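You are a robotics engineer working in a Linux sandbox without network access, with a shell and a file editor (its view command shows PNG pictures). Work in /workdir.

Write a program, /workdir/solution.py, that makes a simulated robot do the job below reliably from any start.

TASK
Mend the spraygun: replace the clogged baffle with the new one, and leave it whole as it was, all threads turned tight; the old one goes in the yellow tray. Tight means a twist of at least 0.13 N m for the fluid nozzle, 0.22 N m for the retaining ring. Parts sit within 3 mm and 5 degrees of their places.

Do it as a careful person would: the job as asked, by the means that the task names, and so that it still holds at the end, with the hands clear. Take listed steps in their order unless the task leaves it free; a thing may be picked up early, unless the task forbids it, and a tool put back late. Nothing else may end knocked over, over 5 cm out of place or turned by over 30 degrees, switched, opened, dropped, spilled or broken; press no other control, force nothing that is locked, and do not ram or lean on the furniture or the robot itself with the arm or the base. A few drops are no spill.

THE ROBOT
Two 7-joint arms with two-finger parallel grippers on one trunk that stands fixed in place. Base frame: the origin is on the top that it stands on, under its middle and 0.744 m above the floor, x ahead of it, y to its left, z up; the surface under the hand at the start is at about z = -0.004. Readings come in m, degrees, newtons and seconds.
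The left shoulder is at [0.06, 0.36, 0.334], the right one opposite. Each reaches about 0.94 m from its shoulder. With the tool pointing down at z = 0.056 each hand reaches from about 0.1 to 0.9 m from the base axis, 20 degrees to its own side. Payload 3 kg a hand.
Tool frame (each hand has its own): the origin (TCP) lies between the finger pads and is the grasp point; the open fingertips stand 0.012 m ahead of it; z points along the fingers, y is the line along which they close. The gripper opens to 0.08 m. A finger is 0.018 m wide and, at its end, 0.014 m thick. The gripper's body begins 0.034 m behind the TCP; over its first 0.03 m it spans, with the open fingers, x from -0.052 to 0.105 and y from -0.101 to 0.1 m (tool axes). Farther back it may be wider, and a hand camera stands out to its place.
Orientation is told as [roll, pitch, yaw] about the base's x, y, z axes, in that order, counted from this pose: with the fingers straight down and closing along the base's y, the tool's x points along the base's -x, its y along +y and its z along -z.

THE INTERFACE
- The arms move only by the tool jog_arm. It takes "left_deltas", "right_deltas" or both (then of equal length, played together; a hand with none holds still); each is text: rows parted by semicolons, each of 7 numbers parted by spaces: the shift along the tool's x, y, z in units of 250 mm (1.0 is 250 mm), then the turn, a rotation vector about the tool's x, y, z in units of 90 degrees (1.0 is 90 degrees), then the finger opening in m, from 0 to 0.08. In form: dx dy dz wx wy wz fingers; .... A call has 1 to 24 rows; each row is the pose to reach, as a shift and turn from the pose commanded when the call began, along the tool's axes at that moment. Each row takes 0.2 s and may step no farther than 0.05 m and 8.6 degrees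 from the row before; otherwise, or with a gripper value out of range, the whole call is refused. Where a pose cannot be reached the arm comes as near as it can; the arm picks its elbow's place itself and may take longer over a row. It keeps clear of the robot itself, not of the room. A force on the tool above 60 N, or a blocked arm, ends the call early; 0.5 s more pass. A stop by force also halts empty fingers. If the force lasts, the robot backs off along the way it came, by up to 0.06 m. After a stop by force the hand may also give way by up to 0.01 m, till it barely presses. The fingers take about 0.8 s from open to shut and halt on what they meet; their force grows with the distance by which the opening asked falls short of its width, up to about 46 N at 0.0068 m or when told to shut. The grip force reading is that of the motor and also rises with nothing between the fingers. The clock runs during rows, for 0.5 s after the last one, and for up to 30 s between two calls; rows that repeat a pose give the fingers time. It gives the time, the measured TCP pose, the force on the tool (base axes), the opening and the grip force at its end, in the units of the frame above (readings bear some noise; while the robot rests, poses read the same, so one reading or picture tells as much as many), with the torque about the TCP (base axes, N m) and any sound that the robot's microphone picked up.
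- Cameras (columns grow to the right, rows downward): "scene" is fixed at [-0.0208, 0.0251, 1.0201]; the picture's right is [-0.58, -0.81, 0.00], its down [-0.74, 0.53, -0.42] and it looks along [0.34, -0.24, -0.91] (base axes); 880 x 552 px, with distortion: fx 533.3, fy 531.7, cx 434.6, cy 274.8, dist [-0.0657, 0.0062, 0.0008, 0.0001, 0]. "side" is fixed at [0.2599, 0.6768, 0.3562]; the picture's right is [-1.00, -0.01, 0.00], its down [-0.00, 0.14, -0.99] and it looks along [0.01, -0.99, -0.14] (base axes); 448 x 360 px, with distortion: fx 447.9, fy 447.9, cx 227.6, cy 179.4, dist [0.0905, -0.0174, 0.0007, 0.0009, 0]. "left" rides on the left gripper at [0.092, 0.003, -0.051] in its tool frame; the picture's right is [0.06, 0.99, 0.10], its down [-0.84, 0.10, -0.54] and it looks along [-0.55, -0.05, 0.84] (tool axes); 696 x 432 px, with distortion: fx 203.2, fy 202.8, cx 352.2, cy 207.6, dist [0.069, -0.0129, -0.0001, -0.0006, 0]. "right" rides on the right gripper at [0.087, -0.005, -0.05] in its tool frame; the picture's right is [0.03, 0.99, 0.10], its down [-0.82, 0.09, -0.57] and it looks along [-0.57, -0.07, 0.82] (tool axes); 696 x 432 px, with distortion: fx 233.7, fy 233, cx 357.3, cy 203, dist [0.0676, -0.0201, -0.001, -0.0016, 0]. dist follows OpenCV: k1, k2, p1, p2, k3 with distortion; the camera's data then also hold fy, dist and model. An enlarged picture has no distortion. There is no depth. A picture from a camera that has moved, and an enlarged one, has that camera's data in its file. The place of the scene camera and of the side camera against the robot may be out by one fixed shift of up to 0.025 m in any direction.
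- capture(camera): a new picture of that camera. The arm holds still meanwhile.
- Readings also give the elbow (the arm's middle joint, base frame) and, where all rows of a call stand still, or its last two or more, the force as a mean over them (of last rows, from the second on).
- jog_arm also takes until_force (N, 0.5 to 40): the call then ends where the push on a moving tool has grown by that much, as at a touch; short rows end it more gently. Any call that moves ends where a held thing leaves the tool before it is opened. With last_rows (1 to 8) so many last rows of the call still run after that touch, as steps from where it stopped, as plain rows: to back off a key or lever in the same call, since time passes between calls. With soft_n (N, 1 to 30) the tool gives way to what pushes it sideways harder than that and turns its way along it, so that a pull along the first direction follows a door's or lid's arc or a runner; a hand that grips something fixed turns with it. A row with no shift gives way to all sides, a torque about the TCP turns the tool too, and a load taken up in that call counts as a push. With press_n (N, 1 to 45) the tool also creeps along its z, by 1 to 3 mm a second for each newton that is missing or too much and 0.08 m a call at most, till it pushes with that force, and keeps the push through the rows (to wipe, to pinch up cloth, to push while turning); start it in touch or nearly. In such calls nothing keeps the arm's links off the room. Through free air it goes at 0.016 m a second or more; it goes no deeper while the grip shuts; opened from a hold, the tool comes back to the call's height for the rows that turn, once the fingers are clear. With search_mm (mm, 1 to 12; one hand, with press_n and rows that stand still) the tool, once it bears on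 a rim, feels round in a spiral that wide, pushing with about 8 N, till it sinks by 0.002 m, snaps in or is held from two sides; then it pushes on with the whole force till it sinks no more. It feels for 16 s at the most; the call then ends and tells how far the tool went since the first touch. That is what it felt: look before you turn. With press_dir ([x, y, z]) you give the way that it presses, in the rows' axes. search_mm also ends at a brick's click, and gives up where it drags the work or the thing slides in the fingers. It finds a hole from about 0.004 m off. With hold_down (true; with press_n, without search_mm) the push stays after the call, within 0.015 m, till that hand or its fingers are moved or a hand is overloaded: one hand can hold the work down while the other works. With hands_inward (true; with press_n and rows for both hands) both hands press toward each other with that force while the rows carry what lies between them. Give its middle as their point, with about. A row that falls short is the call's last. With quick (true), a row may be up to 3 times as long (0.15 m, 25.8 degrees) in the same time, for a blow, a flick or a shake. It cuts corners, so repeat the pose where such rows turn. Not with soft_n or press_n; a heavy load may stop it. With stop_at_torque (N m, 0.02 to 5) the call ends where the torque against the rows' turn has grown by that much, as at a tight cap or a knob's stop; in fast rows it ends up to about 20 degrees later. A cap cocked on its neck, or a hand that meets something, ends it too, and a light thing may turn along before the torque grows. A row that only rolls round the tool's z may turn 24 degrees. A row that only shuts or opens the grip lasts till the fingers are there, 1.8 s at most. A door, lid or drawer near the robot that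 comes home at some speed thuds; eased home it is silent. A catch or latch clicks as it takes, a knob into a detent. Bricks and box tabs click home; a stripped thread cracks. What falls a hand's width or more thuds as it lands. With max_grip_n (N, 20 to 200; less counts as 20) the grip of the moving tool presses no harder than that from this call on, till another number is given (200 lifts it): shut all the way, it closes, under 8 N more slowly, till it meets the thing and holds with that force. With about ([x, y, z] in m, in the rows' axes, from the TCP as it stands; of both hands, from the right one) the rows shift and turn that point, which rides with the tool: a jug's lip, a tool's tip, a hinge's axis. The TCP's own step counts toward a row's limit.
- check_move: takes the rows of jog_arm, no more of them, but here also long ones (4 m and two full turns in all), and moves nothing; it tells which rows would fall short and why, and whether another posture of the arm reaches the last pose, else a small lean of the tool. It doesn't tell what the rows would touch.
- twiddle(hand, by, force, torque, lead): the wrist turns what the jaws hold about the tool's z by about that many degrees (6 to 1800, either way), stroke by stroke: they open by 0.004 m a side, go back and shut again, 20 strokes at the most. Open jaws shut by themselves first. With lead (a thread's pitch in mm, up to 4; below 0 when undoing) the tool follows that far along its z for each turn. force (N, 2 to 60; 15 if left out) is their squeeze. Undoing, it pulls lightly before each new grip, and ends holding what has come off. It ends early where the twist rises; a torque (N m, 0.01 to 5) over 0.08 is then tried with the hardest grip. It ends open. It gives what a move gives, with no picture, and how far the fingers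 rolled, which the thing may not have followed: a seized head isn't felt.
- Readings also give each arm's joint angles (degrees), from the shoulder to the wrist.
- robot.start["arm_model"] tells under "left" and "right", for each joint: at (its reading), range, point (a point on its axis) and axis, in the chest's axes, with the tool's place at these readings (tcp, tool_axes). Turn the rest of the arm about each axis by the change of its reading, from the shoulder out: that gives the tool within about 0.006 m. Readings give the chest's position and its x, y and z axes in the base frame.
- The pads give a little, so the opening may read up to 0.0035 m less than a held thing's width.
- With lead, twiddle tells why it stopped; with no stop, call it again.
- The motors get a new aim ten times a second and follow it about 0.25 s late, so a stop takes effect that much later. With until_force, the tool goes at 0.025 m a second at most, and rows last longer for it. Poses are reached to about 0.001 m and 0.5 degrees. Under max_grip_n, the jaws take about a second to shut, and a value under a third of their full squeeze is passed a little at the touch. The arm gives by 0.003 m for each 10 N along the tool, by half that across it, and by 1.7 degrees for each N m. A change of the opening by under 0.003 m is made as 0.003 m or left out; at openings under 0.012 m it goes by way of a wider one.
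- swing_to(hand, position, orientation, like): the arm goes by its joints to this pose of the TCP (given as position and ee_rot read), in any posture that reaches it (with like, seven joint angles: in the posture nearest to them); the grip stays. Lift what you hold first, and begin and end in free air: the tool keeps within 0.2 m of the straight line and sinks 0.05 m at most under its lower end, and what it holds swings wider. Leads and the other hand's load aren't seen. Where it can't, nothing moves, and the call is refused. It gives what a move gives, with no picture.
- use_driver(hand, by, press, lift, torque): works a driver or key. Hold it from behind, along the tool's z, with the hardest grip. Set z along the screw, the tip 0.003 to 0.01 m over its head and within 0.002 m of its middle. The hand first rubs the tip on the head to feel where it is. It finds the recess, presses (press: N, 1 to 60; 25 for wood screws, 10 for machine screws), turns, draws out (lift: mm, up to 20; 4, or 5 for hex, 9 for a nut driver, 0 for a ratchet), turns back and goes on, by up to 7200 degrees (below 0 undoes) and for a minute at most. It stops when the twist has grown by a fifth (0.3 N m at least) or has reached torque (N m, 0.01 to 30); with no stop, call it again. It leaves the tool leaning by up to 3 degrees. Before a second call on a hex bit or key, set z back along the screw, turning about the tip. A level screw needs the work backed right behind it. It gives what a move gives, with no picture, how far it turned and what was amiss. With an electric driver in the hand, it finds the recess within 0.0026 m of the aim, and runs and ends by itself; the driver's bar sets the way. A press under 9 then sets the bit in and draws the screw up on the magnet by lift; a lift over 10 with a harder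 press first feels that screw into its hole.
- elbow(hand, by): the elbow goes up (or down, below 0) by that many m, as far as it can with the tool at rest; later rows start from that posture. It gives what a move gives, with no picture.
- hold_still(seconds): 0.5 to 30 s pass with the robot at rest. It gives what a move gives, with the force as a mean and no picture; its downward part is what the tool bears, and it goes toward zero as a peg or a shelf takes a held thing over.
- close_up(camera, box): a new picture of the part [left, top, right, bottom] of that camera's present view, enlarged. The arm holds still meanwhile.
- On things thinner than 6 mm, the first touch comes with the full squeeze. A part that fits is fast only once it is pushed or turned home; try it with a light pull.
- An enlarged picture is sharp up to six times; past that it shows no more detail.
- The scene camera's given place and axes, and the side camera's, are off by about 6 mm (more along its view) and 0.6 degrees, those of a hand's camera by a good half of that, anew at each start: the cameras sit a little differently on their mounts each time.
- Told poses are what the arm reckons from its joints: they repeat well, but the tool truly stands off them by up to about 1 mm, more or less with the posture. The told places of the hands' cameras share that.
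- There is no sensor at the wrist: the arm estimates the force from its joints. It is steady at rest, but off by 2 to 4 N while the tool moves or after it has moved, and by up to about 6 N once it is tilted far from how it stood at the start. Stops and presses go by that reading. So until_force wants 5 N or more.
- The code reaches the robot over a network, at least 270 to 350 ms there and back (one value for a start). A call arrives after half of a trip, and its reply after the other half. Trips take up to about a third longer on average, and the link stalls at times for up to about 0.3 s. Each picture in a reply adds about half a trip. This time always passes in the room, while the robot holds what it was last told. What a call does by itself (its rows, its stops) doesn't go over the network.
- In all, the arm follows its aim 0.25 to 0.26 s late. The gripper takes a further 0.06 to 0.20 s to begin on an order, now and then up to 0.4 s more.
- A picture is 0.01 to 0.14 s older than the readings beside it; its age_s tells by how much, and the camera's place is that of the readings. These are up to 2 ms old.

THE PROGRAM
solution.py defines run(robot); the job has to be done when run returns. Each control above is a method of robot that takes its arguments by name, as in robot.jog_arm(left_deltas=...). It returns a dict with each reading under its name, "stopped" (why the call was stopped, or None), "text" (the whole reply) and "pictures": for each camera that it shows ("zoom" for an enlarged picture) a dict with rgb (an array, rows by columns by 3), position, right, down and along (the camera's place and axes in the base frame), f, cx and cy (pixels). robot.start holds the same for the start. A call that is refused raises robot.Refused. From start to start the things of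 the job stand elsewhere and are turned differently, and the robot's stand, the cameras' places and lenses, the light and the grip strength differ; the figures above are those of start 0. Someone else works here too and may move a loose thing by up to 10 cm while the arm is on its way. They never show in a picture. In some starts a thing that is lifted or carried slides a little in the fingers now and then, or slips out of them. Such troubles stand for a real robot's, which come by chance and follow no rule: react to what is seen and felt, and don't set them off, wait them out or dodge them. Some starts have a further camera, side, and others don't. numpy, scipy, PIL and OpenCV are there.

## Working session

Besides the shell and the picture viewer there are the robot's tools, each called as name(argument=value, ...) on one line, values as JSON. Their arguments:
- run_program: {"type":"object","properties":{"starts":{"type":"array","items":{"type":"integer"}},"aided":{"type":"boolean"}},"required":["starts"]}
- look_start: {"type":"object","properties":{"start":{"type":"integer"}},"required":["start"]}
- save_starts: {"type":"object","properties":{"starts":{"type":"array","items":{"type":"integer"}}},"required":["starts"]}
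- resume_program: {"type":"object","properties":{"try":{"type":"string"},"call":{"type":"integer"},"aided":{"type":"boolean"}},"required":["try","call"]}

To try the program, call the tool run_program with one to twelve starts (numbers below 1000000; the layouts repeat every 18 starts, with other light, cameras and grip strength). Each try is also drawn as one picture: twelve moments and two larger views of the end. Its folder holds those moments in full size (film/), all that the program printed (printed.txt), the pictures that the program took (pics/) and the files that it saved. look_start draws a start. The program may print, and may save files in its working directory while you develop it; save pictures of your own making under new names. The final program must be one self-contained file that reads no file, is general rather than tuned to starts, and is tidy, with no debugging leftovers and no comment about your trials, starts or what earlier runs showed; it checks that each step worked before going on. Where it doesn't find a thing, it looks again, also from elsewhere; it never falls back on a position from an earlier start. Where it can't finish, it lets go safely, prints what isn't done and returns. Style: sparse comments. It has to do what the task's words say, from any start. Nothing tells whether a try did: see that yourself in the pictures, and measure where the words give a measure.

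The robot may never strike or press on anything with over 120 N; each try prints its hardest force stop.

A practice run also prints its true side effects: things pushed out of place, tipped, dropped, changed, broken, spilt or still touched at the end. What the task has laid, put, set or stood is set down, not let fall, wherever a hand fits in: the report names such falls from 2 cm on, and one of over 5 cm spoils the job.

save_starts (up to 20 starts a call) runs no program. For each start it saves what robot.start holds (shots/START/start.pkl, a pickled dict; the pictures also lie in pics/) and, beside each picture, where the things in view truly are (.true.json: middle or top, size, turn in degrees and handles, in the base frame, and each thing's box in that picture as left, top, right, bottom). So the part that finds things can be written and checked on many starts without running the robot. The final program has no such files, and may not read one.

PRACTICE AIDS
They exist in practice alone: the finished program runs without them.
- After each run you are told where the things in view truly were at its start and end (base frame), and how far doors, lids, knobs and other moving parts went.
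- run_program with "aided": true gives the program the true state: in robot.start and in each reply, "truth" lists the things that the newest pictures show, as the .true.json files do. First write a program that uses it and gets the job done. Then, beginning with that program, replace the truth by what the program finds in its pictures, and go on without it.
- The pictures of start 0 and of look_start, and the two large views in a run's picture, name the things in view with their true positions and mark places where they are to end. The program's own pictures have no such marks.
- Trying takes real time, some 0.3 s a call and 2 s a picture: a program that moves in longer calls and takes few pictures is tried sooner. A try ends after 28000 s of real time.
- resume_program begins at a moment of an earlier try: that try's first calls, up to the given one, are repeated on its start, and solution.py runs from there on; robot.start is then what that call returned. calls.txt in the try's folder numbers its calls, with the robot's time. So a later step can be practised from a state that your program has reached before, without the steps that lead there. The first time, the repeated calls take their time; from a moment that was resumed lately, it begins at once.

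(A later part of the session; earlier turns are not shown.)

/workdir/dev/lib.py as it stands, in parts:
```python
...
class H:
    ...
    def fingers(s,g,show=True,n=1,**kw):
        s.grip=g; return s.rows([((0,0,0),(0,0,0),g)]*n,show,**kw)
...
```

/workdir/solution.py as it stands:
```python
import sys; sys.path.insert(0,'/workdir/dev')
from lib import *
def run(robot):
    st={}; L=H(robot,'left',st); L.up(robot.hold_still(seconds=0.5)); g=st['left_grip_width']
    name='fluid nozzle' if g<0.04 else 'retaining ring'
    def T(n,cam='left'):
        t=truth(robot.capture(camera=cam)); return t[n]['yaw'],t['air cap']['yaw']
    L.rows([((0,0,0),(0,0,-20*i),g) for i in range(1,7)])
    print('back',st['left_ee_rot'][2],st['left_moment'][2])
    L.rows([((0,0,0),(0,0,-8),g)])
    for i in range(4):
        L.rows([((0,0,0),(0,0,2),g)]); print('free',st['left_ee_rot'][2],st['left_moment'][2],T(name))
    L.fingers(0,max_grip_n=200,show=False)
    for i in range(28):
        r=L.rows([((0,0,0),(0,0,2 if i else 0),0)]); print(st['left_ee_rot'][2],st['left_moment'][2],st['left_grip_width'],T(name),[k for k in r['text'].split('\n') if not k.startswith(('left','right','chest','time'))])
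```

```bash
cd /workdir; ls . dev runs
df -h /workdir | tail -1; du -sh runs shots
```

```text
.:
dev
pics
runs
shots
solution.py
start0

dev:
__pycache__
lib.py
mont.py
pr.sh

runs:
002_start0
004_start0
005_start0
006_start0
007_start0
008_start0
009_start0
010_start0
011_start0
012_start0
013_start0
014_start0
015_start0
016_start0
017_start0
/dev/vda        252G  1.8G   80G   3% /
178M	runs
190M	shots
```

```bash
cd /workdir; mkdir -p dev/src; cat > dev/src/a_geometry.py <<'E'
"""Mend the spray gun: strip its head, swap the baffle, and build the head up again.

A hand pose is (x, y, z, yaw, tilt): the jaws always close level, and tilt leans the hand about them.
"""
import itertools

import cv2
import numpy as np
from scipy import ndimage, optimize
from scipy.spatial.transform import Rotation

MM = 0.001
X_AXIS, Y_AXIS, UP = np.eye(3)
FINGERS_DOWN = np.diag([-1.0, 1.0, -1.0])


class Trouble(Exception):
    """A step did not work."""


class Dropped(Trouble):
    """The held part has left the fingers."""


# ---------------------------------------------------------------- geometry

def unit(v):
    return v / np.maximum(np.linalg.norm(v, axis=-1, keepdims=True), 1e-12)


def wrap(degrees, period=360.0):
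    return (degrees + period / 2) % period - period / 2


def heading(degrees):
    return np.array([np.cos(np.radians(degrees)), np.sin(np.radians(degrees)), 0.0])


def bearing(v):
    return np.degrees(np.arctan2(v[1], v[0]))


def level_gap(a, b):
    return np.hypot(a[0] - b[0], a[1] - b[1])


def turn(vector_degrees):
    return cv2.Rodrigues(np.radians(np.asarray(vector_degrees, float)))[0]


def turn_vector(matrix):
    return Rotation.from_matrix(matrix).as_rotvec(degrees=True)


def make_pose(point, yaw, tilt=0.0):
    return np.array([*point, yaw, tilt], float)


def tool_axes(pose):
    return turn(UP * pose[3]) @ FINGERS_DOWN @ turn(Y_AXIS * pose[4])


def shifted(pose, shift):
    return make_pose(pose[:3] + shift, *pose[3:])


def at_height(pose, z):
    return shifted(pose, UP * (z - pose[2]))


def grid(*ranges):
    return np.stack(np.meshgrid(*ranges, indexing="ij"), -1).reshape(-1, len(ranges))


def along_edges(corners, spacing, closed=True):
    """Points along a polygon's sides, and the sides' directions there."""
    corners = np.asarray(corners, float)
    ends = np.roll(corners, -1, axis=0)
    points, tangents = [], []
    for a, b in list(zip(corners, ends))[:None if closed else -1]:
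        n = max(2, round(np.linalg.norm(b - a) / spacing))
        points.append(a + np.outer((np.arange(n) + 0.5) / n, b - a))
        tangents.append(np.tile(unit(b - a), (n, 1)))
    return np.vstack(points), np.vstack(tangents)


class View:
    """A picture with its camera; the columns of axes are right, down and along."""

    def __init__(self, rgb, origin, axes, focal, centre, dist=None, grey=None):
        self.rgb, self.origin, self.axes = rgb, origin, axes
        self.focal, self.centre, self.dist, self.grey = np.asarray(focal), np.asarray(centre), dist, grey

    @classmethod
    def of(cls, pic):
        axes = Rotation.from_matrix(np.column_stack([pic["right"], pic["down"], pic["along"]])).as_matrix()
        dist = np.array(pic["dist"], float) if pic.get("dist") is not None else None
        return cls(np.asarray(pic["rgb"]), np.array(pic["position"], float), axes,
                   (pic["f"], pic.get("fy", pic["f"])), (pic["cx"], pic["cy"]), dist)

    def placed(self, origin, axes):
        return View(self.rgb, origin, axes, self.focal, self.centre, self.dist, self.grey)

    @property
    def size(self):
        return np.array(self.rgb.shape[1::-1])

    def project(self, points):
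        local = (np.asarray(points) - self.origin) @ self.axes
        depth = np.maximum(local[..., 2], 1e-4)
        x, y = local[..., 0] / depth, local[..., 1] / depth
        if self.dist is not None:
            k1, k2, p1, p2, k3 = self.dist
            x, y = np.clip(x, -9, 9), np.clip(y, -9, 9)
            r2 = np.minimum(x * x + y * y, 3.5)
            gain = 1 + r2 * (k1 + r2 * (k2 + r2 * k3))
            x, y = (x * gain + 2 * p1 * x * y + p2 * (r2 + 2 * x * x),
                    y * gain + p1 * (r2 + 2 * y * y) + 2 * p2 * x * y)
        return np.stack([x, y], -1) * self.focal + self.centre

    def shows(self, points, border=0):
        uv = self.project(points)
        return np.all((uv >= border) & (uv <= self.size - 1 - border), axis=-1)

    def ray(self, uv):
        xy = (np.asarray(uv, float) - self.centre) / self.focal
        if self.dist is not None:
            xy = cv2.undistortPoints(xy.reshape(1, 1, 2), np.eye(3), self.dist).ravel()
        return unit(self.axes @ [*xy, 1.0])

    def on_level(self, uv, z):
        ray = self.ray(uv)
        return self.origin + ray * (z - self.origin[2]) / min(ray[2], -1e-3)

    def range_to(self, point):
        return np.linalg.norm(point - self.origin)

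    def sample(self, points, image=None, border=cv2.BORDER_CONSTANT):
        """Values of the picture (or of an image like it) at a rows x columns array of points."""
        uv = np.clip(self.project(points), -99, 9999).astype(np.float32)
        return cv2.remap(self.rgb if image is None else image, uv, None, cv2.INTER_LINEAR, borderMode=border)

    def facing(self, point, half, pixel):
        """The same sight by an ideal camera aimed at the point, with pixels of a given size there."""
        n = 2 * round(half / pixel)
        along = unit(point - self.origin)
        right = unit(np.cross(self.axes[:, 1], along))
        down = np.cross(along, right)
        steps = (np.arange(n) - (n - 1) / 2) * pixel
        plane = point + steps[None, :, None] * right + steps[:, None, None] * down
        shrink = np.linalg.norm(self.project(point + right * pixel) - self.project(point))
        image = self.rgb.astype(np.float32)
        if shrink > 1.2:
            image = cv2.GaussianBlur(image, (0, 0), 0.4 * min(shrink, 12))
        return View(self.sample(plane, image, cv2.BORDER_REPLICATE), self.origin,
                    np.column_stack([right, down, along]), [self.range_to(point) / pixel] * 2,
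                    [(n - 1) / 2] * 2, grey=self.grey)


E
cat > dev/src/d_arm.py <<'E'
# ---------------------------------------------------------------- the robot

class Solid:
    """An obstacle: a box whose upright corners may be rounded, or only the wall of such a box."""

    def __init__(self, centre, half, axes=None, corner=0.0, wall=None):
        self.centre, self.half = np.array(centre, float), np.array(half, float)
        self.axes = np.eye(3) if axes is None else axes
        self.corner, self.wall = corner, wall

    @classmethod
    def between(cls, low, high, origin=(0, 0, 0), axes=None, scale=1.0, corner=0.0, wall=None):
        low, high = np.array(low) * scale, np.array(high) * scale
        axes = np.eye(3) if axes is None else axes
        return cls(origin + axes @ (low + high) / 2, (high - low) / 2, axes, corner * scale, wall)

    @classmethod
    def post(cls, foot, radius, height, axes=None):
        return cls.between((-radius, -radius, 0), (radius, radius, height), foot, axes, corner=radius)

    def distance(self, points):
        out = np.abs((points - self.centre) @ self.axes) - self.half
        a, b, up = out[..., 0] + self.corner, out[..., 1] + self.corner, out[..., 2]
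        side = np.hypot(np.maximum(a, 0), np.maximum(b, 0)) + np.minimum(np.maximum(a, b), 0) - self.corner
        if self.wall:
            side = np.abs(side + self.wall / 2) - self.wall / 2
        return np.hypot(np.maximum(side, 0), np.maximum(up, 0)) + np.minimum(np.maximum(side, up), 0)


def box_skin(low, high, spacing):
    points = grid(*(np.linspace(a, b, 2 + int((b - a) / spacing)) for a, b in zip(low, high)))
    return points[np.any(np.isclose(points, low) | np.isclose(points, high), axis=1)] * MM


FULL_OPENING = 0.08
PAD_MIDDLE, PAD_HALF_LENGTH, PAD_HALF_WIDTH = 0.0035, 0.0085, 0.009
FINGER_SKIN = np.vstack([box_skin((-9, 0, -5), (9, 14, 12), 5), box_skin((-10, 8, -20), (10, 22, -10), 8),
                         box_skin((-11, 12, -36), (11, 27, -22), 8)])
HAND_SKIN = np.vstack([box_skin((-23, -101, -62), (23, 101, -35), 14),
                       box_skin((-32, -103, -106), (32, 103, -66), 20),
                       box_skin((-45, -106, -156), (45, 96, -110), 24),
                       box_skin((-53, -22, -88), (-30, 22, -47), 14),
                       box_skin((72, -22, -92), (113, 22, -47), 14),
                       box_skin((45, -8, -100), (60, 8, -80), 20)])
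MAST = [Solid.post((0, 0, -0.02), 0.056, 0.1),
        Solid.between((-0.115, -0.036, 0.07), (0.07, 0.036, 0.125)),
        Solid.post((0, 0, 0.1), 0.025, 1.0, turn(Y_AXIS * -10))]
PEDESTALS = [solid for y in (0.36, -0.36) for solid in (
    Solid.between((-0.1, y - 0.095, -0.02), (0.135, y + 0.095, 0.06), corner=0.05),
    Solid.between((-0.085, y - 0.075, 0.0), (0.13, y + 0.075, 0.15), corner=0.06),
    Solid.post((0.06, y, 0.15), 0.07, 0.1), Solid.post((0.06, y, 0.25), 0.09, 0.16))]
FOOTPLATES = [Solid.between((-0.102, y - 0.097, -0.02), (0.162, y + 0.097, 0.003)) for y in (0.36, -0.36)]


def finger_skin(opening):
    one = FINGER_SKIN + Y_AXIS * opening / 2
    return np.vstack([one, one * [1, -1, 1]])


class Chain:
    """An arm's kinematics."""

    def __init__(self, model, chest, sign):
        self.sign = sign
        self.at, self.limits = np.array(model["at"]), np.array(model["range"])
        self.points, self.axes = np.array(model["point"]) + chest, unit(np.array(model["axis"]))
        self.tcp, self.tool = np.array(model["tcp"]) + chest, np.array(model["tool_axes"]).T

    def forward(self, q):
        """Joint points, joint axes, the TCP and the tool's axes."""
        rotation, shift = np.eye(3), np.zeros(3)
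        points, axes = np.empty((7, 3)), np.empty((7, 3))
        for i in range(7):
            points[i], axes[i] = rotation @ self.points[i] + shift, rotation @ self.axes[i]
            step = turn(axes[i] * (q[i] - self.at[i]))
            rotation, shift = step @ rotation, step @ (shift - points[i]) + points[i]
        return points, axes, rotation @ self.tcp + shift, rotation @ self.tool

    def easy_yaw(self, point):
        """The yaw that leaves the wrist in the middle of its range."""
        return bearing(point[:3] - self.points[0]) + self.sign * self.limits[6].mean()

    def solve(self, pose):
        """Joint angles for a pose with the elbow high, or None if it is out of reach."""
        azimuth = bearing(pose[:3] - self.points[0])
        q = np.array([-self.sign * azimuth, 10, 0, 130, 0, 40, self.sign * (pose[3] - azimuth)])
        goal = tool_axes(pose)
        ease = np.array([1, 1, 0.3, 1, 0.5, 1, 1])
        for _ in range(30):
            points, axes, tcp, tool = self.forward(q)
            error = np.r_[pose[:3] - tcp, 0.2 * cv2.Rodrigues(goal @ tool.T)[0].ravel()]
            if np.linalg.norm(error) < 0.001:
                return q
            jacobian = np.vstack([np.cross(axes, tcp - points).T, 0.2 * axes.T]) * ease
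            step = np.degrees(ease * (jacobian.T @ np.linalg.solve(jacobian @ jacobian.T + 1e-4 * np.eye(6), error)))
            q = np.clip(q + step / max(1, np.abs(step).max() / 25), self.limits[:, 0] + 2, self.limits[:, 1] - 2)
        return None

    def balls(self, q):
        """Centres and radii of balls that cover the wrist and the forearm."""
        points, axes, tcp, tool = self.forward(q)
        wrist, elbow = points[5], points[3]
        centres = [tcp - tool[:, 2] * 0.19, tcp - tool[:, 2] * 0.26, wrist]
        centres += [wrist + axes[5] * side * 0.065 for side in (-1, 1)]
        centres += [wrist + (elbow - wrist) * share for share in (0.25, 0.5, 0.75, 1.0)]
        return np.array(centres), np.array([0.055, 0.055, 0.062, 0.058, 0.058, 0.085, 0.08, 0.08, 0.09])


class Camera:
    """A camera, with a correction (in its own axes) of the place that is told for it."""

    def __init__(self, robot, name):
        self.robot, self.name = robot, name
        self.first = View.of(robot.start["pictures"][name])
        self.shift, self.twist = np.zeros(3), np.zeros(3)
        self.grey = None

    def corrected(self, view):
        view = view.placed(view.origin + view.axes @ self.shift, view.axes @ turn(self.twist))
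        view.grey = self.grey
        return view

    def told(self):
        return self.first

    def capture(self):
        return self.corrected(View.of(self.robot.capture(camera=self.name)["pictures"][self.name]))

    def told_close_up(self, point, half):
        view = self.corrected(self.told())
        if not view.shows(point, 3):
            return None
        along = unit(point - view.origin)
        across = unit(np.cross(along, view.axes[:, :2].T))
        uv = view.project(point + half * np.vstack([across, -across]))
        low = np.clip(np.floor(uv.min(0)), 0, view.size - 17)
        high = np.clip(np.ceil(uv.max(0)), low + 16, view.size)
        box = [int(v) for v in (*low, *high)]
        return View.of(self.robot.close_up(camera=self.name, box=box)["pictures"]["zoom"])

    def close_up(self, point, half):
        """An enlarged view of what lies round a point, or None if that is out of sight."""
        view = self.told_close_up(point, half)
        return view and self.corrected(view)


class HandCamera(Camera):
    def __init__(self, robot, arm):
        super().__init__(robot, arm.side)
        self.arm = arm
        self.mount_point = arm.axes.T @ (self.first.origin - arm.point)
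        self.mount_axes = arm.axes.T @ self.first.axes

    def told_at(self, point, axes):
        return self.first.placed(point + axes @ self.mount_point, axes @ self.mount_axes)

    def told(self):
        return self.told_at(self.arm.point, self.arm.axes)

    def tool_of(self, view, corrected=True):
        """The tool's point and axes when a view was taken."""
        shift, twist = (self.shift, self.twist) if corrected else np.zeros((2, 3))
        told_axes = view.axes @ turn(twist).T
        axes = told_axes @ self.mount_axes.T
        return view.origin - told_axes @ shift - axes @ self.mount_point, axes


class Arm:
    """One arm. Rows count from the commanded pose, so an estimate of that is kept as the aim."""

    GRIP_N, TOUCH_N = 35, 7

    def __init__(self, robot, side, readings):
        self.robot, self.side, self.readings = robot, side, readings
        self.sign = 1 if side == "left" else -1
        self.chain = Chain(robot.start["arm_model"][side], np.array(robot.start["chest position"]), self.sign)
        self.camera = HandCamera(robot, self)
        self.aim_point, self.aim_axes = self.point, self.axes
        self.opening = FULL_OPENING
        self.load = None

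    def read(self, name):
        return np.array(self.readings[f"{self.side}_{name}"], float)

    @property
    def point(self):
        return self.read("position")

    @property
    def axes(self):
        return Rotation.from_euler("xyz", self.read("ee_rot"), degrees=True).as_matrix() @ FINGERS_DOWN

    @property
    def width(self):
        return float(self.read("grip_width"))

    @property
    def pose(self):
        axes = self.aim_axes
        tilt = np.degrees(np.arctan2(axes[2, 0], -axes[2, 2]))
        return self.unwound(make_pose(self.aim_point, bearing(axes[:, 1]) - 90, tilt))

    def unwound(self, pose):
        easy = self.chain.easy_yaw(pose)
        return make_pose(pose[:3], easy + wrap(pose[3] - easy), pose[4])

    def take_in(self, reply, trust):
        """Keeps a reply's readings, and draws the aim toward the measured pose by the share trust."""
        self.readings.update({k: v for k, v in reply.items() if k.startswith(("left_", "right_"))})
        miss, twist = self.point - self.aim_point, turn_vector(self.axes @ self.aim_axes.T)
        if reply["stopped"] or np.linalg.norm(miss) > 0.003 or np.linalg.norm(twist) > 1.5:
            trust = 1.0
        self.aim_point, self.aim_axes = self.aim_point + trust * miss, turn(trust * twist) @ self.aim_axes
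        if self.load and ("left the tool" in (reply["stopped"] or "") or self.width < 0.5 * self.load.width):
            raise Dropped(f"the {self.load.part.name} slipped out of the fingers")
        return reply["stopped"]

    def rows(self, poses):
        rows = []
        for pose in poses:
            shift = self.aim_axes.T @ (pose[:3] - self.aim_point) / 0.25
            twist = turn_vector(self.aim_axes.T @ tool_axes(pose)) / 90
            rows.append(" ".join(f"{v:.6f}" for v in (*shift, *twist, self.opening)))
        return {f"{self.side}_deltas": "; ".join(rows)}

    @staticmethod
    def steps(waypoints, stride, swing=7.5):
        poses = []
        for a, b in zip(waypoints, waypoints[1:]):
            n = int(np.ceil(max(np.linalg.norm(b[:3] - a[:3]) / stride, np.linalg.norm(b[3:] - a[3:]) / swing, 1)))
            poses += [a + (b - a) * (i + 1) / n for i in range(n)]
        return poses

    def follow(self, waypoints, stride=0.04, swing=7.5, trust=0.5, **options):
        """Goes through the waypoints; gives the reason if it was stopped."""
        poses = self.steps([self.pose, *waypoints], stride, swing)
        while poses:
            batch = (self.steps([self.pose, poses[0]], max(stride, 0.01) * 1.15, swing * 1.03) + poses[1:])
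            batch, poses = batch[:24], batch[24:]
            reply = self.robot.jog_arm(**self.rows(batch), **options)
            self.aim_point, self.aim_axes = batch[-1][:3], tool_axes(batch[-1])
            stopped = self.take_in(reply, trust)
            if stopped:
                return stopped
            if np.linalg.norm(self.point - batch[-1][:3]) > 0.01:
                return "the pose is out of reach"
        return None

    def move(self, *waypoints, stride=0.04):
        stopped = self.follow(waypoints, stride)
        if stopped:
            raise Trouble(f"the {self.side} arm was stopped: {stopped}")

    def settle(self, pose):
        for _ in range(3):
            if np.linalg.norm(self.point - pose[:3]) < 0.6 * MM:
                return
            self.move(pose, stride=0.01)

    def feel(self, pose, stride=0.002, force=TOUCH_N):
        """Creeps toward a pose; tells whether it touched something on the way."""
        return bool(self.follow([pose], stride, trust=0.2, until_force=force))

    def stand(self, rows=1, **options):
        text = "; ".join([f"0 0 0 0 0 0 {self.opening:.4f}"] * rows)
        reply = self.robot.jog_arm(**{f"{self.side}_deltas": text}, **options)
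        self.take_in(reply, float("press_n" in options))
        return reply

    def open(self, opening=FULL_OPENING):
        self.load, self.opening = None, min(opening, FULL_OPENING)
        for _ in range(3):
            self.stand()
            if abs(self.width - self.opening) < 0.0035:
                return

    def shut(self, force=GRIP_N):
        self.opening = 0.0
        for _ in range(3):
            self.stand(2, max_grip_n=force)
            if self.read("grip_force") > 0.4 * force:
                break
        return self.width

    def can_follow(self, waypoints):
        """Asks the robot whether a way is in reach and clear of its own body."""
        poses = self.steps([self.pose, *waypoints], 1.0, 80)
        try:
            return "every row is in reach" in self.robot.check_move(**self.rows(poses[:24]))["text"]
        except self.robot.Refused:
            return False

    def straighten(self):
        """Brings the elbow back over the arm; the tool has to be high."""
        pose = self.pose
        q = self.chain.solve(pose)
        if q is None:
            return
        angles = Rotation.from_matrix(tool_axes(pose) @ FINGERS_DOWN).as_euler("xyz", degrees=True)
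        try:
            reply = self.robot.swing_to(hand=self.side, position=pose[:3].tolist(), orientation=angles.tolist(),
                                        like=q.tolist())
        except self.robot.Refused:
            return
        self.aim_point, self.aim_axes = pose[:3], tool_axes(pose)
        self.take_in(reply, 0.0)

    def twiddle(self, **order):
        self.load = None
        reply = self.robot.twiddle(hand=self.side, **order)
        self.take_in(reply, 1.0)
        self.opening = 0.0 if self.read("grip_force") > 5 else min(self.width, FULL_OPENING)
        return abs(float(reply.get("fingers rolled", 0.0))), reply["stopped"] or ""


E
cat > dev/build.py <<'E'
import glob,sys
src=''.join(open(f).read() for f in sorted(glob.glob('/workdir/dev/src/*.py'))).rstrip()+'\n'
open('/workdir/dev/sol.py','w').write(src)
if len(sys.argv)>1:
    extra='' if sys.argv[1]=='final' else '\n\n'+open('/workdir/dev/logger.py').read()+''.join('\n\n'+open(f).read() for f in sys.argv[1:] if f!='log')
    open('/workdir/solution.py','w').write(src+extra)
print(len(src.splitlines()),'lines')
E
cat > dev/logger.py <<'E'
import pickle as _pickle, traceback as _tb
class _Logged:
    def __init__(s,robot):
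        s._r=robot; s.start=robot.start; s.Refused=robot.Refused; s.n=0; s.f=open('log.pkl','wb'); s._put('start',{},robot.start)
    def _put(s,name,kw,r):
        if isinstance(r,dict):
            r=dict(r); r['pictures']={c:{**p,'rgb':cv2.imencode('.png',p['rgb'])[1]} for c,p in r.get('pictures',{}).items()}
        _pickle.dump((name,kw,r),s.f); s.f.flush()
    def note(s,tag,**kw): s._put('note',kw,tag)
    def __getattr__(s,name):
        def call(**kw):
            s.n+=1
            try: r=getattr(s._r,name)(**kw)
            except s.Refused as e:
                s._put(name,kw,'REFUSED '+str(e)); print('REFUSED',name,e); raise
            s._put(name,kw,r); s.last=r; return r
        return call
_run=globals().get('run')
def run(robot):
    _run(_Logged(robot))
E
cat > dev/collect1.py <<'E'
def run(robot):
    robot=_Logged(robot); rd=dict(robot.start)
    T={}
    for t in robot.start['truth']: T.setdefault(t['name'],t)
    arms=[Arm(robot,s,rd) for s in ('left','right')]
    def look(a): return a.unwound(make_pose((0.40,a.sign*0.40,0.45),-a.sign*100,12))
    for a in sorted(arms,key=lambda a:-a.sign*a.point[1]):
        a.move(at_height(a.pose,0.45),look(a))
    robot.note('survey')
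    for c in robot.start['pictures']: robot.capture(camera=c)
    top=np.array(T['retaining ring']['centre']); top[2]=T['retaining ring']['foot_top_z'][1]
    sc=Camera(robot,'scene')
    robot.note('scene head'); sc.close_up(top+[0,0.02,0],0.06)
    robot.note('scene baffle'); sc.close_up(np.array(T['baffle']['centre'])+[0,0.02,0],0.06)
    for a in arms:
        for s in (-1,1):
            robot.note('finger',side=a.side,s=s); a.camera.close_up(a.point+a.axes@[0.005,s*0.046,0],0.022)
        robot.note('far head',side=a.side); a.camera.close_up(top,0.06)
        robot.note('far baffle',side=a.side); a.camera.close_up(np.array(T['baffle']['centre']),0.05)
    for a in arms:
        e=a.chain.easy_yaw(top)
        p=make_pose(top+[0,0,0.065],e)
        ok=[d for d in range(-150,151,30) if a.can_follow([at_height(make_pose(p[:3],e+d),0.36),make_pose(top-[0,0,0.005],e+d)])]
        print(a.side,round(e),ok)
        if not ok: continue
        first=True
        for want in (-100,0,100):
            d=min(ok,key=lambda d:abs(d-want)); p=make_pose(p[:3],e+d)
            way=[at_height(p,0.36),p] if first else [p]
            first=False
            if not a.can_follow(way): print('cannot',d); continue
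            a.move(*way)
            robot.note('head',side=a.side); a.camera.close_up(top+[0,0,0.003],0.036)
            if want==0: robot.note('wide',side=a.side); a.camera.capture()
        print(a.read('joint angles'),np.round(a.chain.solve(p)) if a.chain.solve(p) is not None else None)
        a.follow([at_height(a.pose,0.36),look(a)])
E
python3 dev/build.py dev/collect1.py
```

```text
472 lines
```

run_program(starts=[36,37,38,39,40,41,42,43,44,45,46,47], aided=true)

```text
start 36: the program crashed; ended at 11 s after 8 calls; force stops 0; side effects: none; picture: runs/018_start36/film.png
truly, at the start (base frame, m): baffle middle [0.107, -0.232, 0.002], turned -63.0 degrees; air cap middle [0.299, 0.026, 0.159], turned -87.0 degrees; retaining ring middle [0.299, 0.026, 0.138], turned -87.0 degrees; yellow tray top [0.174, -0.162, 0.0], turned 98.0 degrees; leaflet middle [0.584, -0.147, 0.135], turned -100.0 degrees; cleaner tin middle [0.653, 0.422, 0.056], turned -46.0 degrees
truly, at the end (base frame, m): baffle middle [0.107, -0.232, 0.002], turned -63.0 degrees; air cap middle [0.299, 0.026, 0.159], turned -87.0 degrees; retaining ring middle [0.299, 0.026, 0.138], turned -87.0 degrees; yellow tray top [0.174, -0.162, 0.0], turned 98.0 degrees
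Traceback (most recent call last):
  File "solution.py", line 513, in run
    robot.note('finger',side=a.side,s=s); a.camera.close_up(a.point+a.axes@[0.005,s*0.046,0],0.022)
    ~~~~~~~~~~^^^^^^^^^^^^^^^^^^^^^^^^^^
TypeError: _Logged.note() got multiple values for argument 's'

start 37: the program crashed; ended at 12 s after 8 calls; force stops 0; side effects: none; picture: runs/018_start37/film.png
truly, at the start (base frame, m): baffle middle [0.157, -0.158, 0.006], turned 72.0 degrees; air cap middle [0.116, 0.044, 0.18], turned -51.0 degrees; retaining ring middle [0.116, 0.044, 0.156], turned -51.0 degrees; yellow tray top [0.305, -0.237, 0.004], turned -52.0 degrees; leaflet middle [0.497, 0.028, 0.134], turned -65.0 degrees
truly, at the end (base frame, m): baffle middle [0.157, -0.158, 0.006], turned 72.0 degrees; air cap middle [0.116, 0.044, 0.18], turned -51.0 degrees; retaining ring middle [0.116, 0.044, 0.156], turned -51.0 degrees; yellow tray top [0.305, -0.237, 0.004], turned -52.0 degrees
Traceback (most recent call last):
  File "solution.py", line 513, in run
    robot.note('finger',side=a.side,s=s); a.camera.close_up(a.point+a.axes@[0.005,s*0.046,0],0.022)
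    ~~~~~~~~~~^^^^^^^^^^^^^^^^^^^^^^^^^^
TypeError: _Logged.note() got multiple values for argument 's'

start 38: the program crashed; ended at 11 s after 8 calls; force stops 0; side effects: none; picture: runs/018_start38/film.png
truly, at the start (base frame, m): baffle middle [0.309, -0.017, -0.001], turned -147.0 degrees; air cap middle [0.266, -0.05, 0.157], turned -86.0 degrees; retaining ring middle [0.266, -0.05, 0.136], turned -86.0 degrees; cleaner tin middle [0.59, 0.316, 0.06], turned -50.0 degrees; leaflet middle [0.578, -0.272, 0.134], turned -75.0 degrees
truly, at the end (base frame, m): baffle middle [0.309, -0.017, -0.001], turned -147.0 degrees; air cap middle [0.266, -0.05, 0.157], turned -86.0 degrees; fluid nozzle middle [0.266, -0.05, 0.148], turned 168.0 degrees; retaining ring middle [0.266, -0.05, 0.136], turned -86.0 degrees; yellow tray top [0.132, -0.123, -0.002], turned -18.0 degrees; leaflet middle [0.578, -0.272, 0.134], turned -75.0 degrees; cleaner tin middle [0.59, 0.316, 0.06], turned -50.0 degrees
Traceback (most recent call last):
  File "solution.py", line 513, in run
    robot.note('finger',side=a.side,s=s); a.camera.close_up(a.point+a.axes@[0.005,s*0.046,0],0.022)
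    ~~~~~~~~~~^^^^^^^^^^^^^^^^^^^^^^^^^^
TypeError: _Logged.note() got multiple values for argument 's'

start 39: the program crashed; ended at 11 s after 8 calls; force stops 0; side effects: none; picture: runs/018_start39/film.png
truly, at the start (base frame, m): baffle middle [0.077, -0.154, 0.003], turned 100.0 degrees; air cap middle [0.258, 0.016, 0.162], turned -92.0 degrees; retaining ring middle [0.258, 0.016, 0.141], turned -92.0 degrees; yellow tray top [0.257, -0.326, 0.002], turned -84.0 degrees; leaflet middle [0.534, -0.023, 0.121], turned -106.0 degrees
truly, at the end (base frame, m): baffle middle [0.077, -0.154, 0.003], turned 100.0 degrees; air cap middle [0.258, 0.016, 0.162], turned -92.0 degrees; retaining ring middle [0.258, 0.016, 0.141], turned -92.0 degrees; yellow tray top [0.257, -0.326, 0.002], turned -84.0 degrees; cleaner tin middle [0.617, 0.403, 0.057], turned -99.0 degrees
Traceback (most recent call last):
  File "solution.py", line 513, in run
    robot.note('finger',side=a.side,s=s); a.camera.close_up(a.point+a.axes@[0.005,s*0.046,0],0.022)
    ~~~~~~~~~~^^^^^^^^^^^^^^^^^^^^^^^^^^
TypeError: _Logged.note() got multiple values for argument 's'

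start 40: the program crashed; ended at 11 s after 8 calls; force stops 0; side effects: none; picture: runs/018_start40/film.png
truly, at the start (base frame, m): baffle middle [0.345, -0.158, -0.004], turned 55.0 degrees; air cap middle [0.192, -0.081, 0.163], turned -50.0 degrees; retaining ring middle [0.192, -0.081, 0.141], turned -50.0 degrees; yellow tray top [0.463, -0.295, -0.006], turned -40.0 degrees; leaflet middle [0.486, 0.066, 0.129], turned -44.0 degrees; yellow tray middle [0.463, -0.295, 0.002], turned -40.0 degrees
truly, at the end (base frame, m): baffle middle [0.345, -0.158, -0.004], turned 55.0 degrees; air cap middle [0.192, -0.081, 0.163], turned -50.0 degrees; retaining ring middle [0.192, -0.081, 0.141], turned -50.0 degrees; yellow tray top [0.463, -0.295, -0.006], turned -40.0 degrees; cleaner tin middle [0.219, 0.492, 0.057], turned -43.0 degrees
Traceback (most recent call last):
  File "solution.py", line 513, in run
    robot.note('finger',side=a.side,s=s); a.camera.close_up(a.point+a.axes@[0.005,s*0.046,0],0.022)
    ~~~~~~~~~~^^^^^^^^^^^^^^^^^^^^^^^^^^
TypeError: _Logged.note() got multiple values for argument 's'

start 41: the program crashed; ended at 11 s after 8 calls; force stops 0; side effects: none; picture: runs/018_start41/film.png
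truly, at the start (base frame, m): baffle middle [0.257, -0.075, 0.0], turned 80.0 degrees; air cap middle [0.297, -0.081, 0.158], turned -87.0 degrees; retaining ring middle [0.297, -0.081, 0.137], turned -87.0 degrees; yellow tray top [0.276, -0.318, -0.001], turned -124.0 degrees; leaflet middle [0.503, -0.167, 0.137], turned -84.0 degrees
truly, at the end (base frame, m): baffle middle [0.257, -0.075, 0.0], turned 80.0 degrees; air cap middle [0.297, -0.081, 0.158], turned -87.0 degrees; fluid nozzle middle [0.297, -0.081, 0.15], turned 139.0 degrees; retaining ring middle [0.297, -0.081, 0.137], turned -87.0 degrees; yellow tray top [0.276, -0.318, -0.001], turned -124.0 degrees; leaflet middle [0.503, -0.167, 0.137], turned -84.0 degrees; cleaner tin middle [0.599, 0.3, 0.061], turned -30.0 degrees
Traceback (most recent call last):
  File "solution.py", line 513, in run
    robot.note('finger',side=a.side,s=s); a.camera.close_up(a.point+a.axes@[0.005,s*0.046,0],0.022)
    ~~~~~~~~~~^^^^^^^^^^^^^^^^^^^^^^^^^^
TypeError: _Logged.note() got multiple values for argument 's'

start 42: the program crashed; ended at 12 s after 8 calls; force stops 0; side effects: none; picture: runs/018_start42/film.png
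truly, at the start (base frame, m): baffle middle [0.217, -0.031, -0.003], turned 50.0 degrees; air cap middle [0.161, -0.031, 0.17], turned 130.0 degrees; retaining ring middle [0.161, -0.031, 0.147], turned 130.0 degrees; yellow tray top [0.156, 0.22, -0.004], turned -50.0 degrees
truly, at the end (base frame, m): baffle middle [0.217, -0.031, -0.003], turned 50.0 degrees; air cap middle [0.161, -0.031, 0.17], turned 130.0 degrees; fluid nozzle middle [0.161, -0.031, 0.161], turned -117.0 degrees; retaining ring middle [0.161, -0.031, 0.147], turned 130.0 degrees; yellow tray top [0.156, 0.22, -0.004], turned -50.0 degrees
Traceback (most recent call last):
  File "solution.py", line 513, in run
    robot.note('finger',side=a.side,s=s); a.camera.close_up(a.point+a.axes@[0.005,s*0.046,0],0.022)
    ~~~~~~~~~~^^^^^^^^^^^^^^^^^^^^^^^^^^
TypeError: _Logged.note() got multiple values for argument 's'

start 43: the program crashed; ended at 12 s after 8 calls; force stops 0; side effects: none; picture: runs/018_start43/film.png
truly, at the start (base frame, m): baffle middle [0.164, -0.258, 0.002], turned -6.0 degrees; air cap middle [0.249, -0.012, 0.176], turned -86.0 degrees; retaining ring middle [0.249, -0.012, 0.153], turned -86.0 degrees; yellow tray top [0.054, -0.161, 0.0], turned -164.0 degrees; leaflet middle [0.536, -0.016, 0.13], turned -76.0 degrees
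truly, at the end (base frame, m): baffle middle [0.164, -0.258, 0.002], turned -6.0 degrees; air cap middle [0.249, -0.012, 0.176], turned -86.0 degrees; retaining ring middle [0.249, -0.012, 0.153], turned -86.0 degrees; yellow tray top [0.054, -0.161, 0.0], turned -164.0 degrees; cleaner tin middle [0.534, 0.424, 0.061], turned -110.0 degrees
Traceback (most recent call last):
  File "solution.py", line 513, in run
    robot.note('finger',side=a.side,s=s); a.camera.close_up(a.point+a.axes@[0.005,s*0.046,0],0.022)
    ~~~~~~~~~~^^^^^^^^^^^^^^^^^^^^^^^^^^
TypeError: _Logged.note() got multiple values for argument 's'

start 44: the program crashed; ended at 11 s after 8 calls; force stops 0; side effects: none; picture: runs/018_start44/film.png
truly, at the start (base frame, m): baffle middle [0.289, -0.394, -0.002], turned -169.0 degrees; air cap middle [0.291, -0.095, 0.17], turned -90.0 degrees; retaining ring middle [0.291, -0.095, 0.147], turned -90.0 degrees; yellow tray top [0.114, -0.161, -0.004], turned 5.0 degrees; leaflet middle [0.477, -0.216, 0.123], turned -84.0 degrees
truly, at the end (base frame, m): baffle middle [0.289, -0.394, -0.002], turned -169.0 degrees; air cap middle [0.291, -0.095, 0.17], turned -90.0 degrees; retaining ring middle [0.291, -0.095, 0.147], turned -90.0 degrees; yellow tray top [0.114, -0.161, -0.004], turned 5.0 degrees; leaflet middle [0.477, -0.216, 0.123], turned -84.0 degrees
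Traceback (most recent call last):
  File "solution.py", line 513, in run
    robot.note('finger',side=a.side,s=s); a.camera.close_up(a.point+a.axes@[0.005,s*0.046,0],0.022)
    ~~~~~~~~~~^^^^^^^^^^^^^^^^^^^^^^^^^^
TypeError: _Logged.note() got multiple values for argument 's'

start 45: the program crashed; ended at 12 s after 8 calls; force stops 0; side effects: none; picture: runs/018_start45/film.png
truly, at the start (base frame, m): baffle middle [0.133, -0.043, -0.005], turned -151.0 degrees; air cap middle [0.2, 0.091, 0.155], turned -91.0 degrees; retaining ring middle [0.2, 0.091, 0.134], turned -91.0 degrees; yellow tray top [0.076, -0.167, -0.006], turned 23.0 degrees; leaflet middle [0.393, -0.174, 0.117], turned -84.0 degrees; cleaner tin middle [0.542, 0.516, 0.055], turned -99.0 degrees
truly, at the end (base frame, m): baffle middle [0.133, -0.043, -0.005], turned -151.0 degrees; air cap middle [0.2, 0.091, 0.155], turned -91.0 degrees; retaining ring middle [0.2, 0.091, 0.134], turned -91.0 degrees; yellow tray top [0.076, -0.167, -0.006], turned 23.0 degrees; cleaner tin middle [0.542, 0.516, 0.055], turned -99.0 degrees; leaflet middle [0.393, -0.174, 0.117], turned -84.0 degrees
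Traceback (most recent call last):
  File "solution.py", line 513, in run
    robot.note('finger',side=a.side,s=s); a.camera.close_up(a.point+a.axes@[0.005,s*0.046,0],0.022)
    ~~~~~~~~~~^^^^^^^^^^^^^^^^^^^^^^^^^^
TypeError: _Logged.note() got multiple values for argument 's'

start 46: the program crashed; ended at 11 s after 8 calls; force stops 0; side effects: none; picture: runs/018_start46/film.png
truly, at the start (base frame, m): baffle middle [0.179, -0.077, -0.002], turned -51.0 degrees; air cap middle [0.078, -0.092, 0.16], turned 85.0 degrees; retaining ring middle [0.078, -0.092, 0.138], turned 85.0 degrees; yellow tray top [0.184, 0.132, -0.004], turned -58.0 degrees
truly, at the end (base frame, m): baffle middle [0.179, -0.077, -0.002], turned -51.0 degrees; air cap middle [0.078, -0.092, 0.16], turned 85.0 degrees; retaining ring middle [0.078, -0.092, 0.138], turned 85.0 degrees; yellow tray top [0.184, 0.132, -0.004], turned -58.0 degrees
Traceback (most recent call last):
  File "solution.py", line 513, in run
    robot.note('finger',side=a.side,s=s); a.camera.close_up(a.point+a.axes@[0.005,s*0.046,0],0.022)
    ~~~~~~~~~~^^^^^^^^^^^^^^^^^^^^^^^^^^
TypeError: _Logged.note() got multiple values for argument 's'

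start 47: the program crashed; ended at 11 s after 8 calls; force stops 0; side effects: none; picture: runs/018_start47/film.png
truly, at the start (base frame, m): baffle middle [0.406, 0.048, -0.003], turned -52.0 degrees; air cap middle [0.378, -0.164, 0.172], turned 92.0 degrees; retaining ring middle [0.378, -0.164, 0.149], turned 92.0 degrees; yellow tray top [0.481, 0.145, -0.004], turned 170.0 degrees; yellow tray middle [0.481, 0.145, 0.004], turned 170.0 degrees
truly, at the end (base frame, m): baffle middle [0.406, 0.048, -0.003], turned -52.0 degrees; air cap middle [0.378, -0.164, 0.172], turned 92.0 degrees; retaining ring middle [0.378, -0.164, 0.149], turned 92.0 degrees; yellow tray top [0.481, 0.145, -0.004], turned 170.0 degrees
Traceback (most recent call last):
  File "solution.py", line 513, in run
    robot.note('finger',side=a.side,s=s); a.camera.close_up(a.point+a.axes@[0.005,s*0.046,0],0.022)
    ~~~~~~~~~~^^^^^^^^^^^^^^^^^^^^^^^^^^
TypeError: _Logged.note() got multiple values for argument 's'
```

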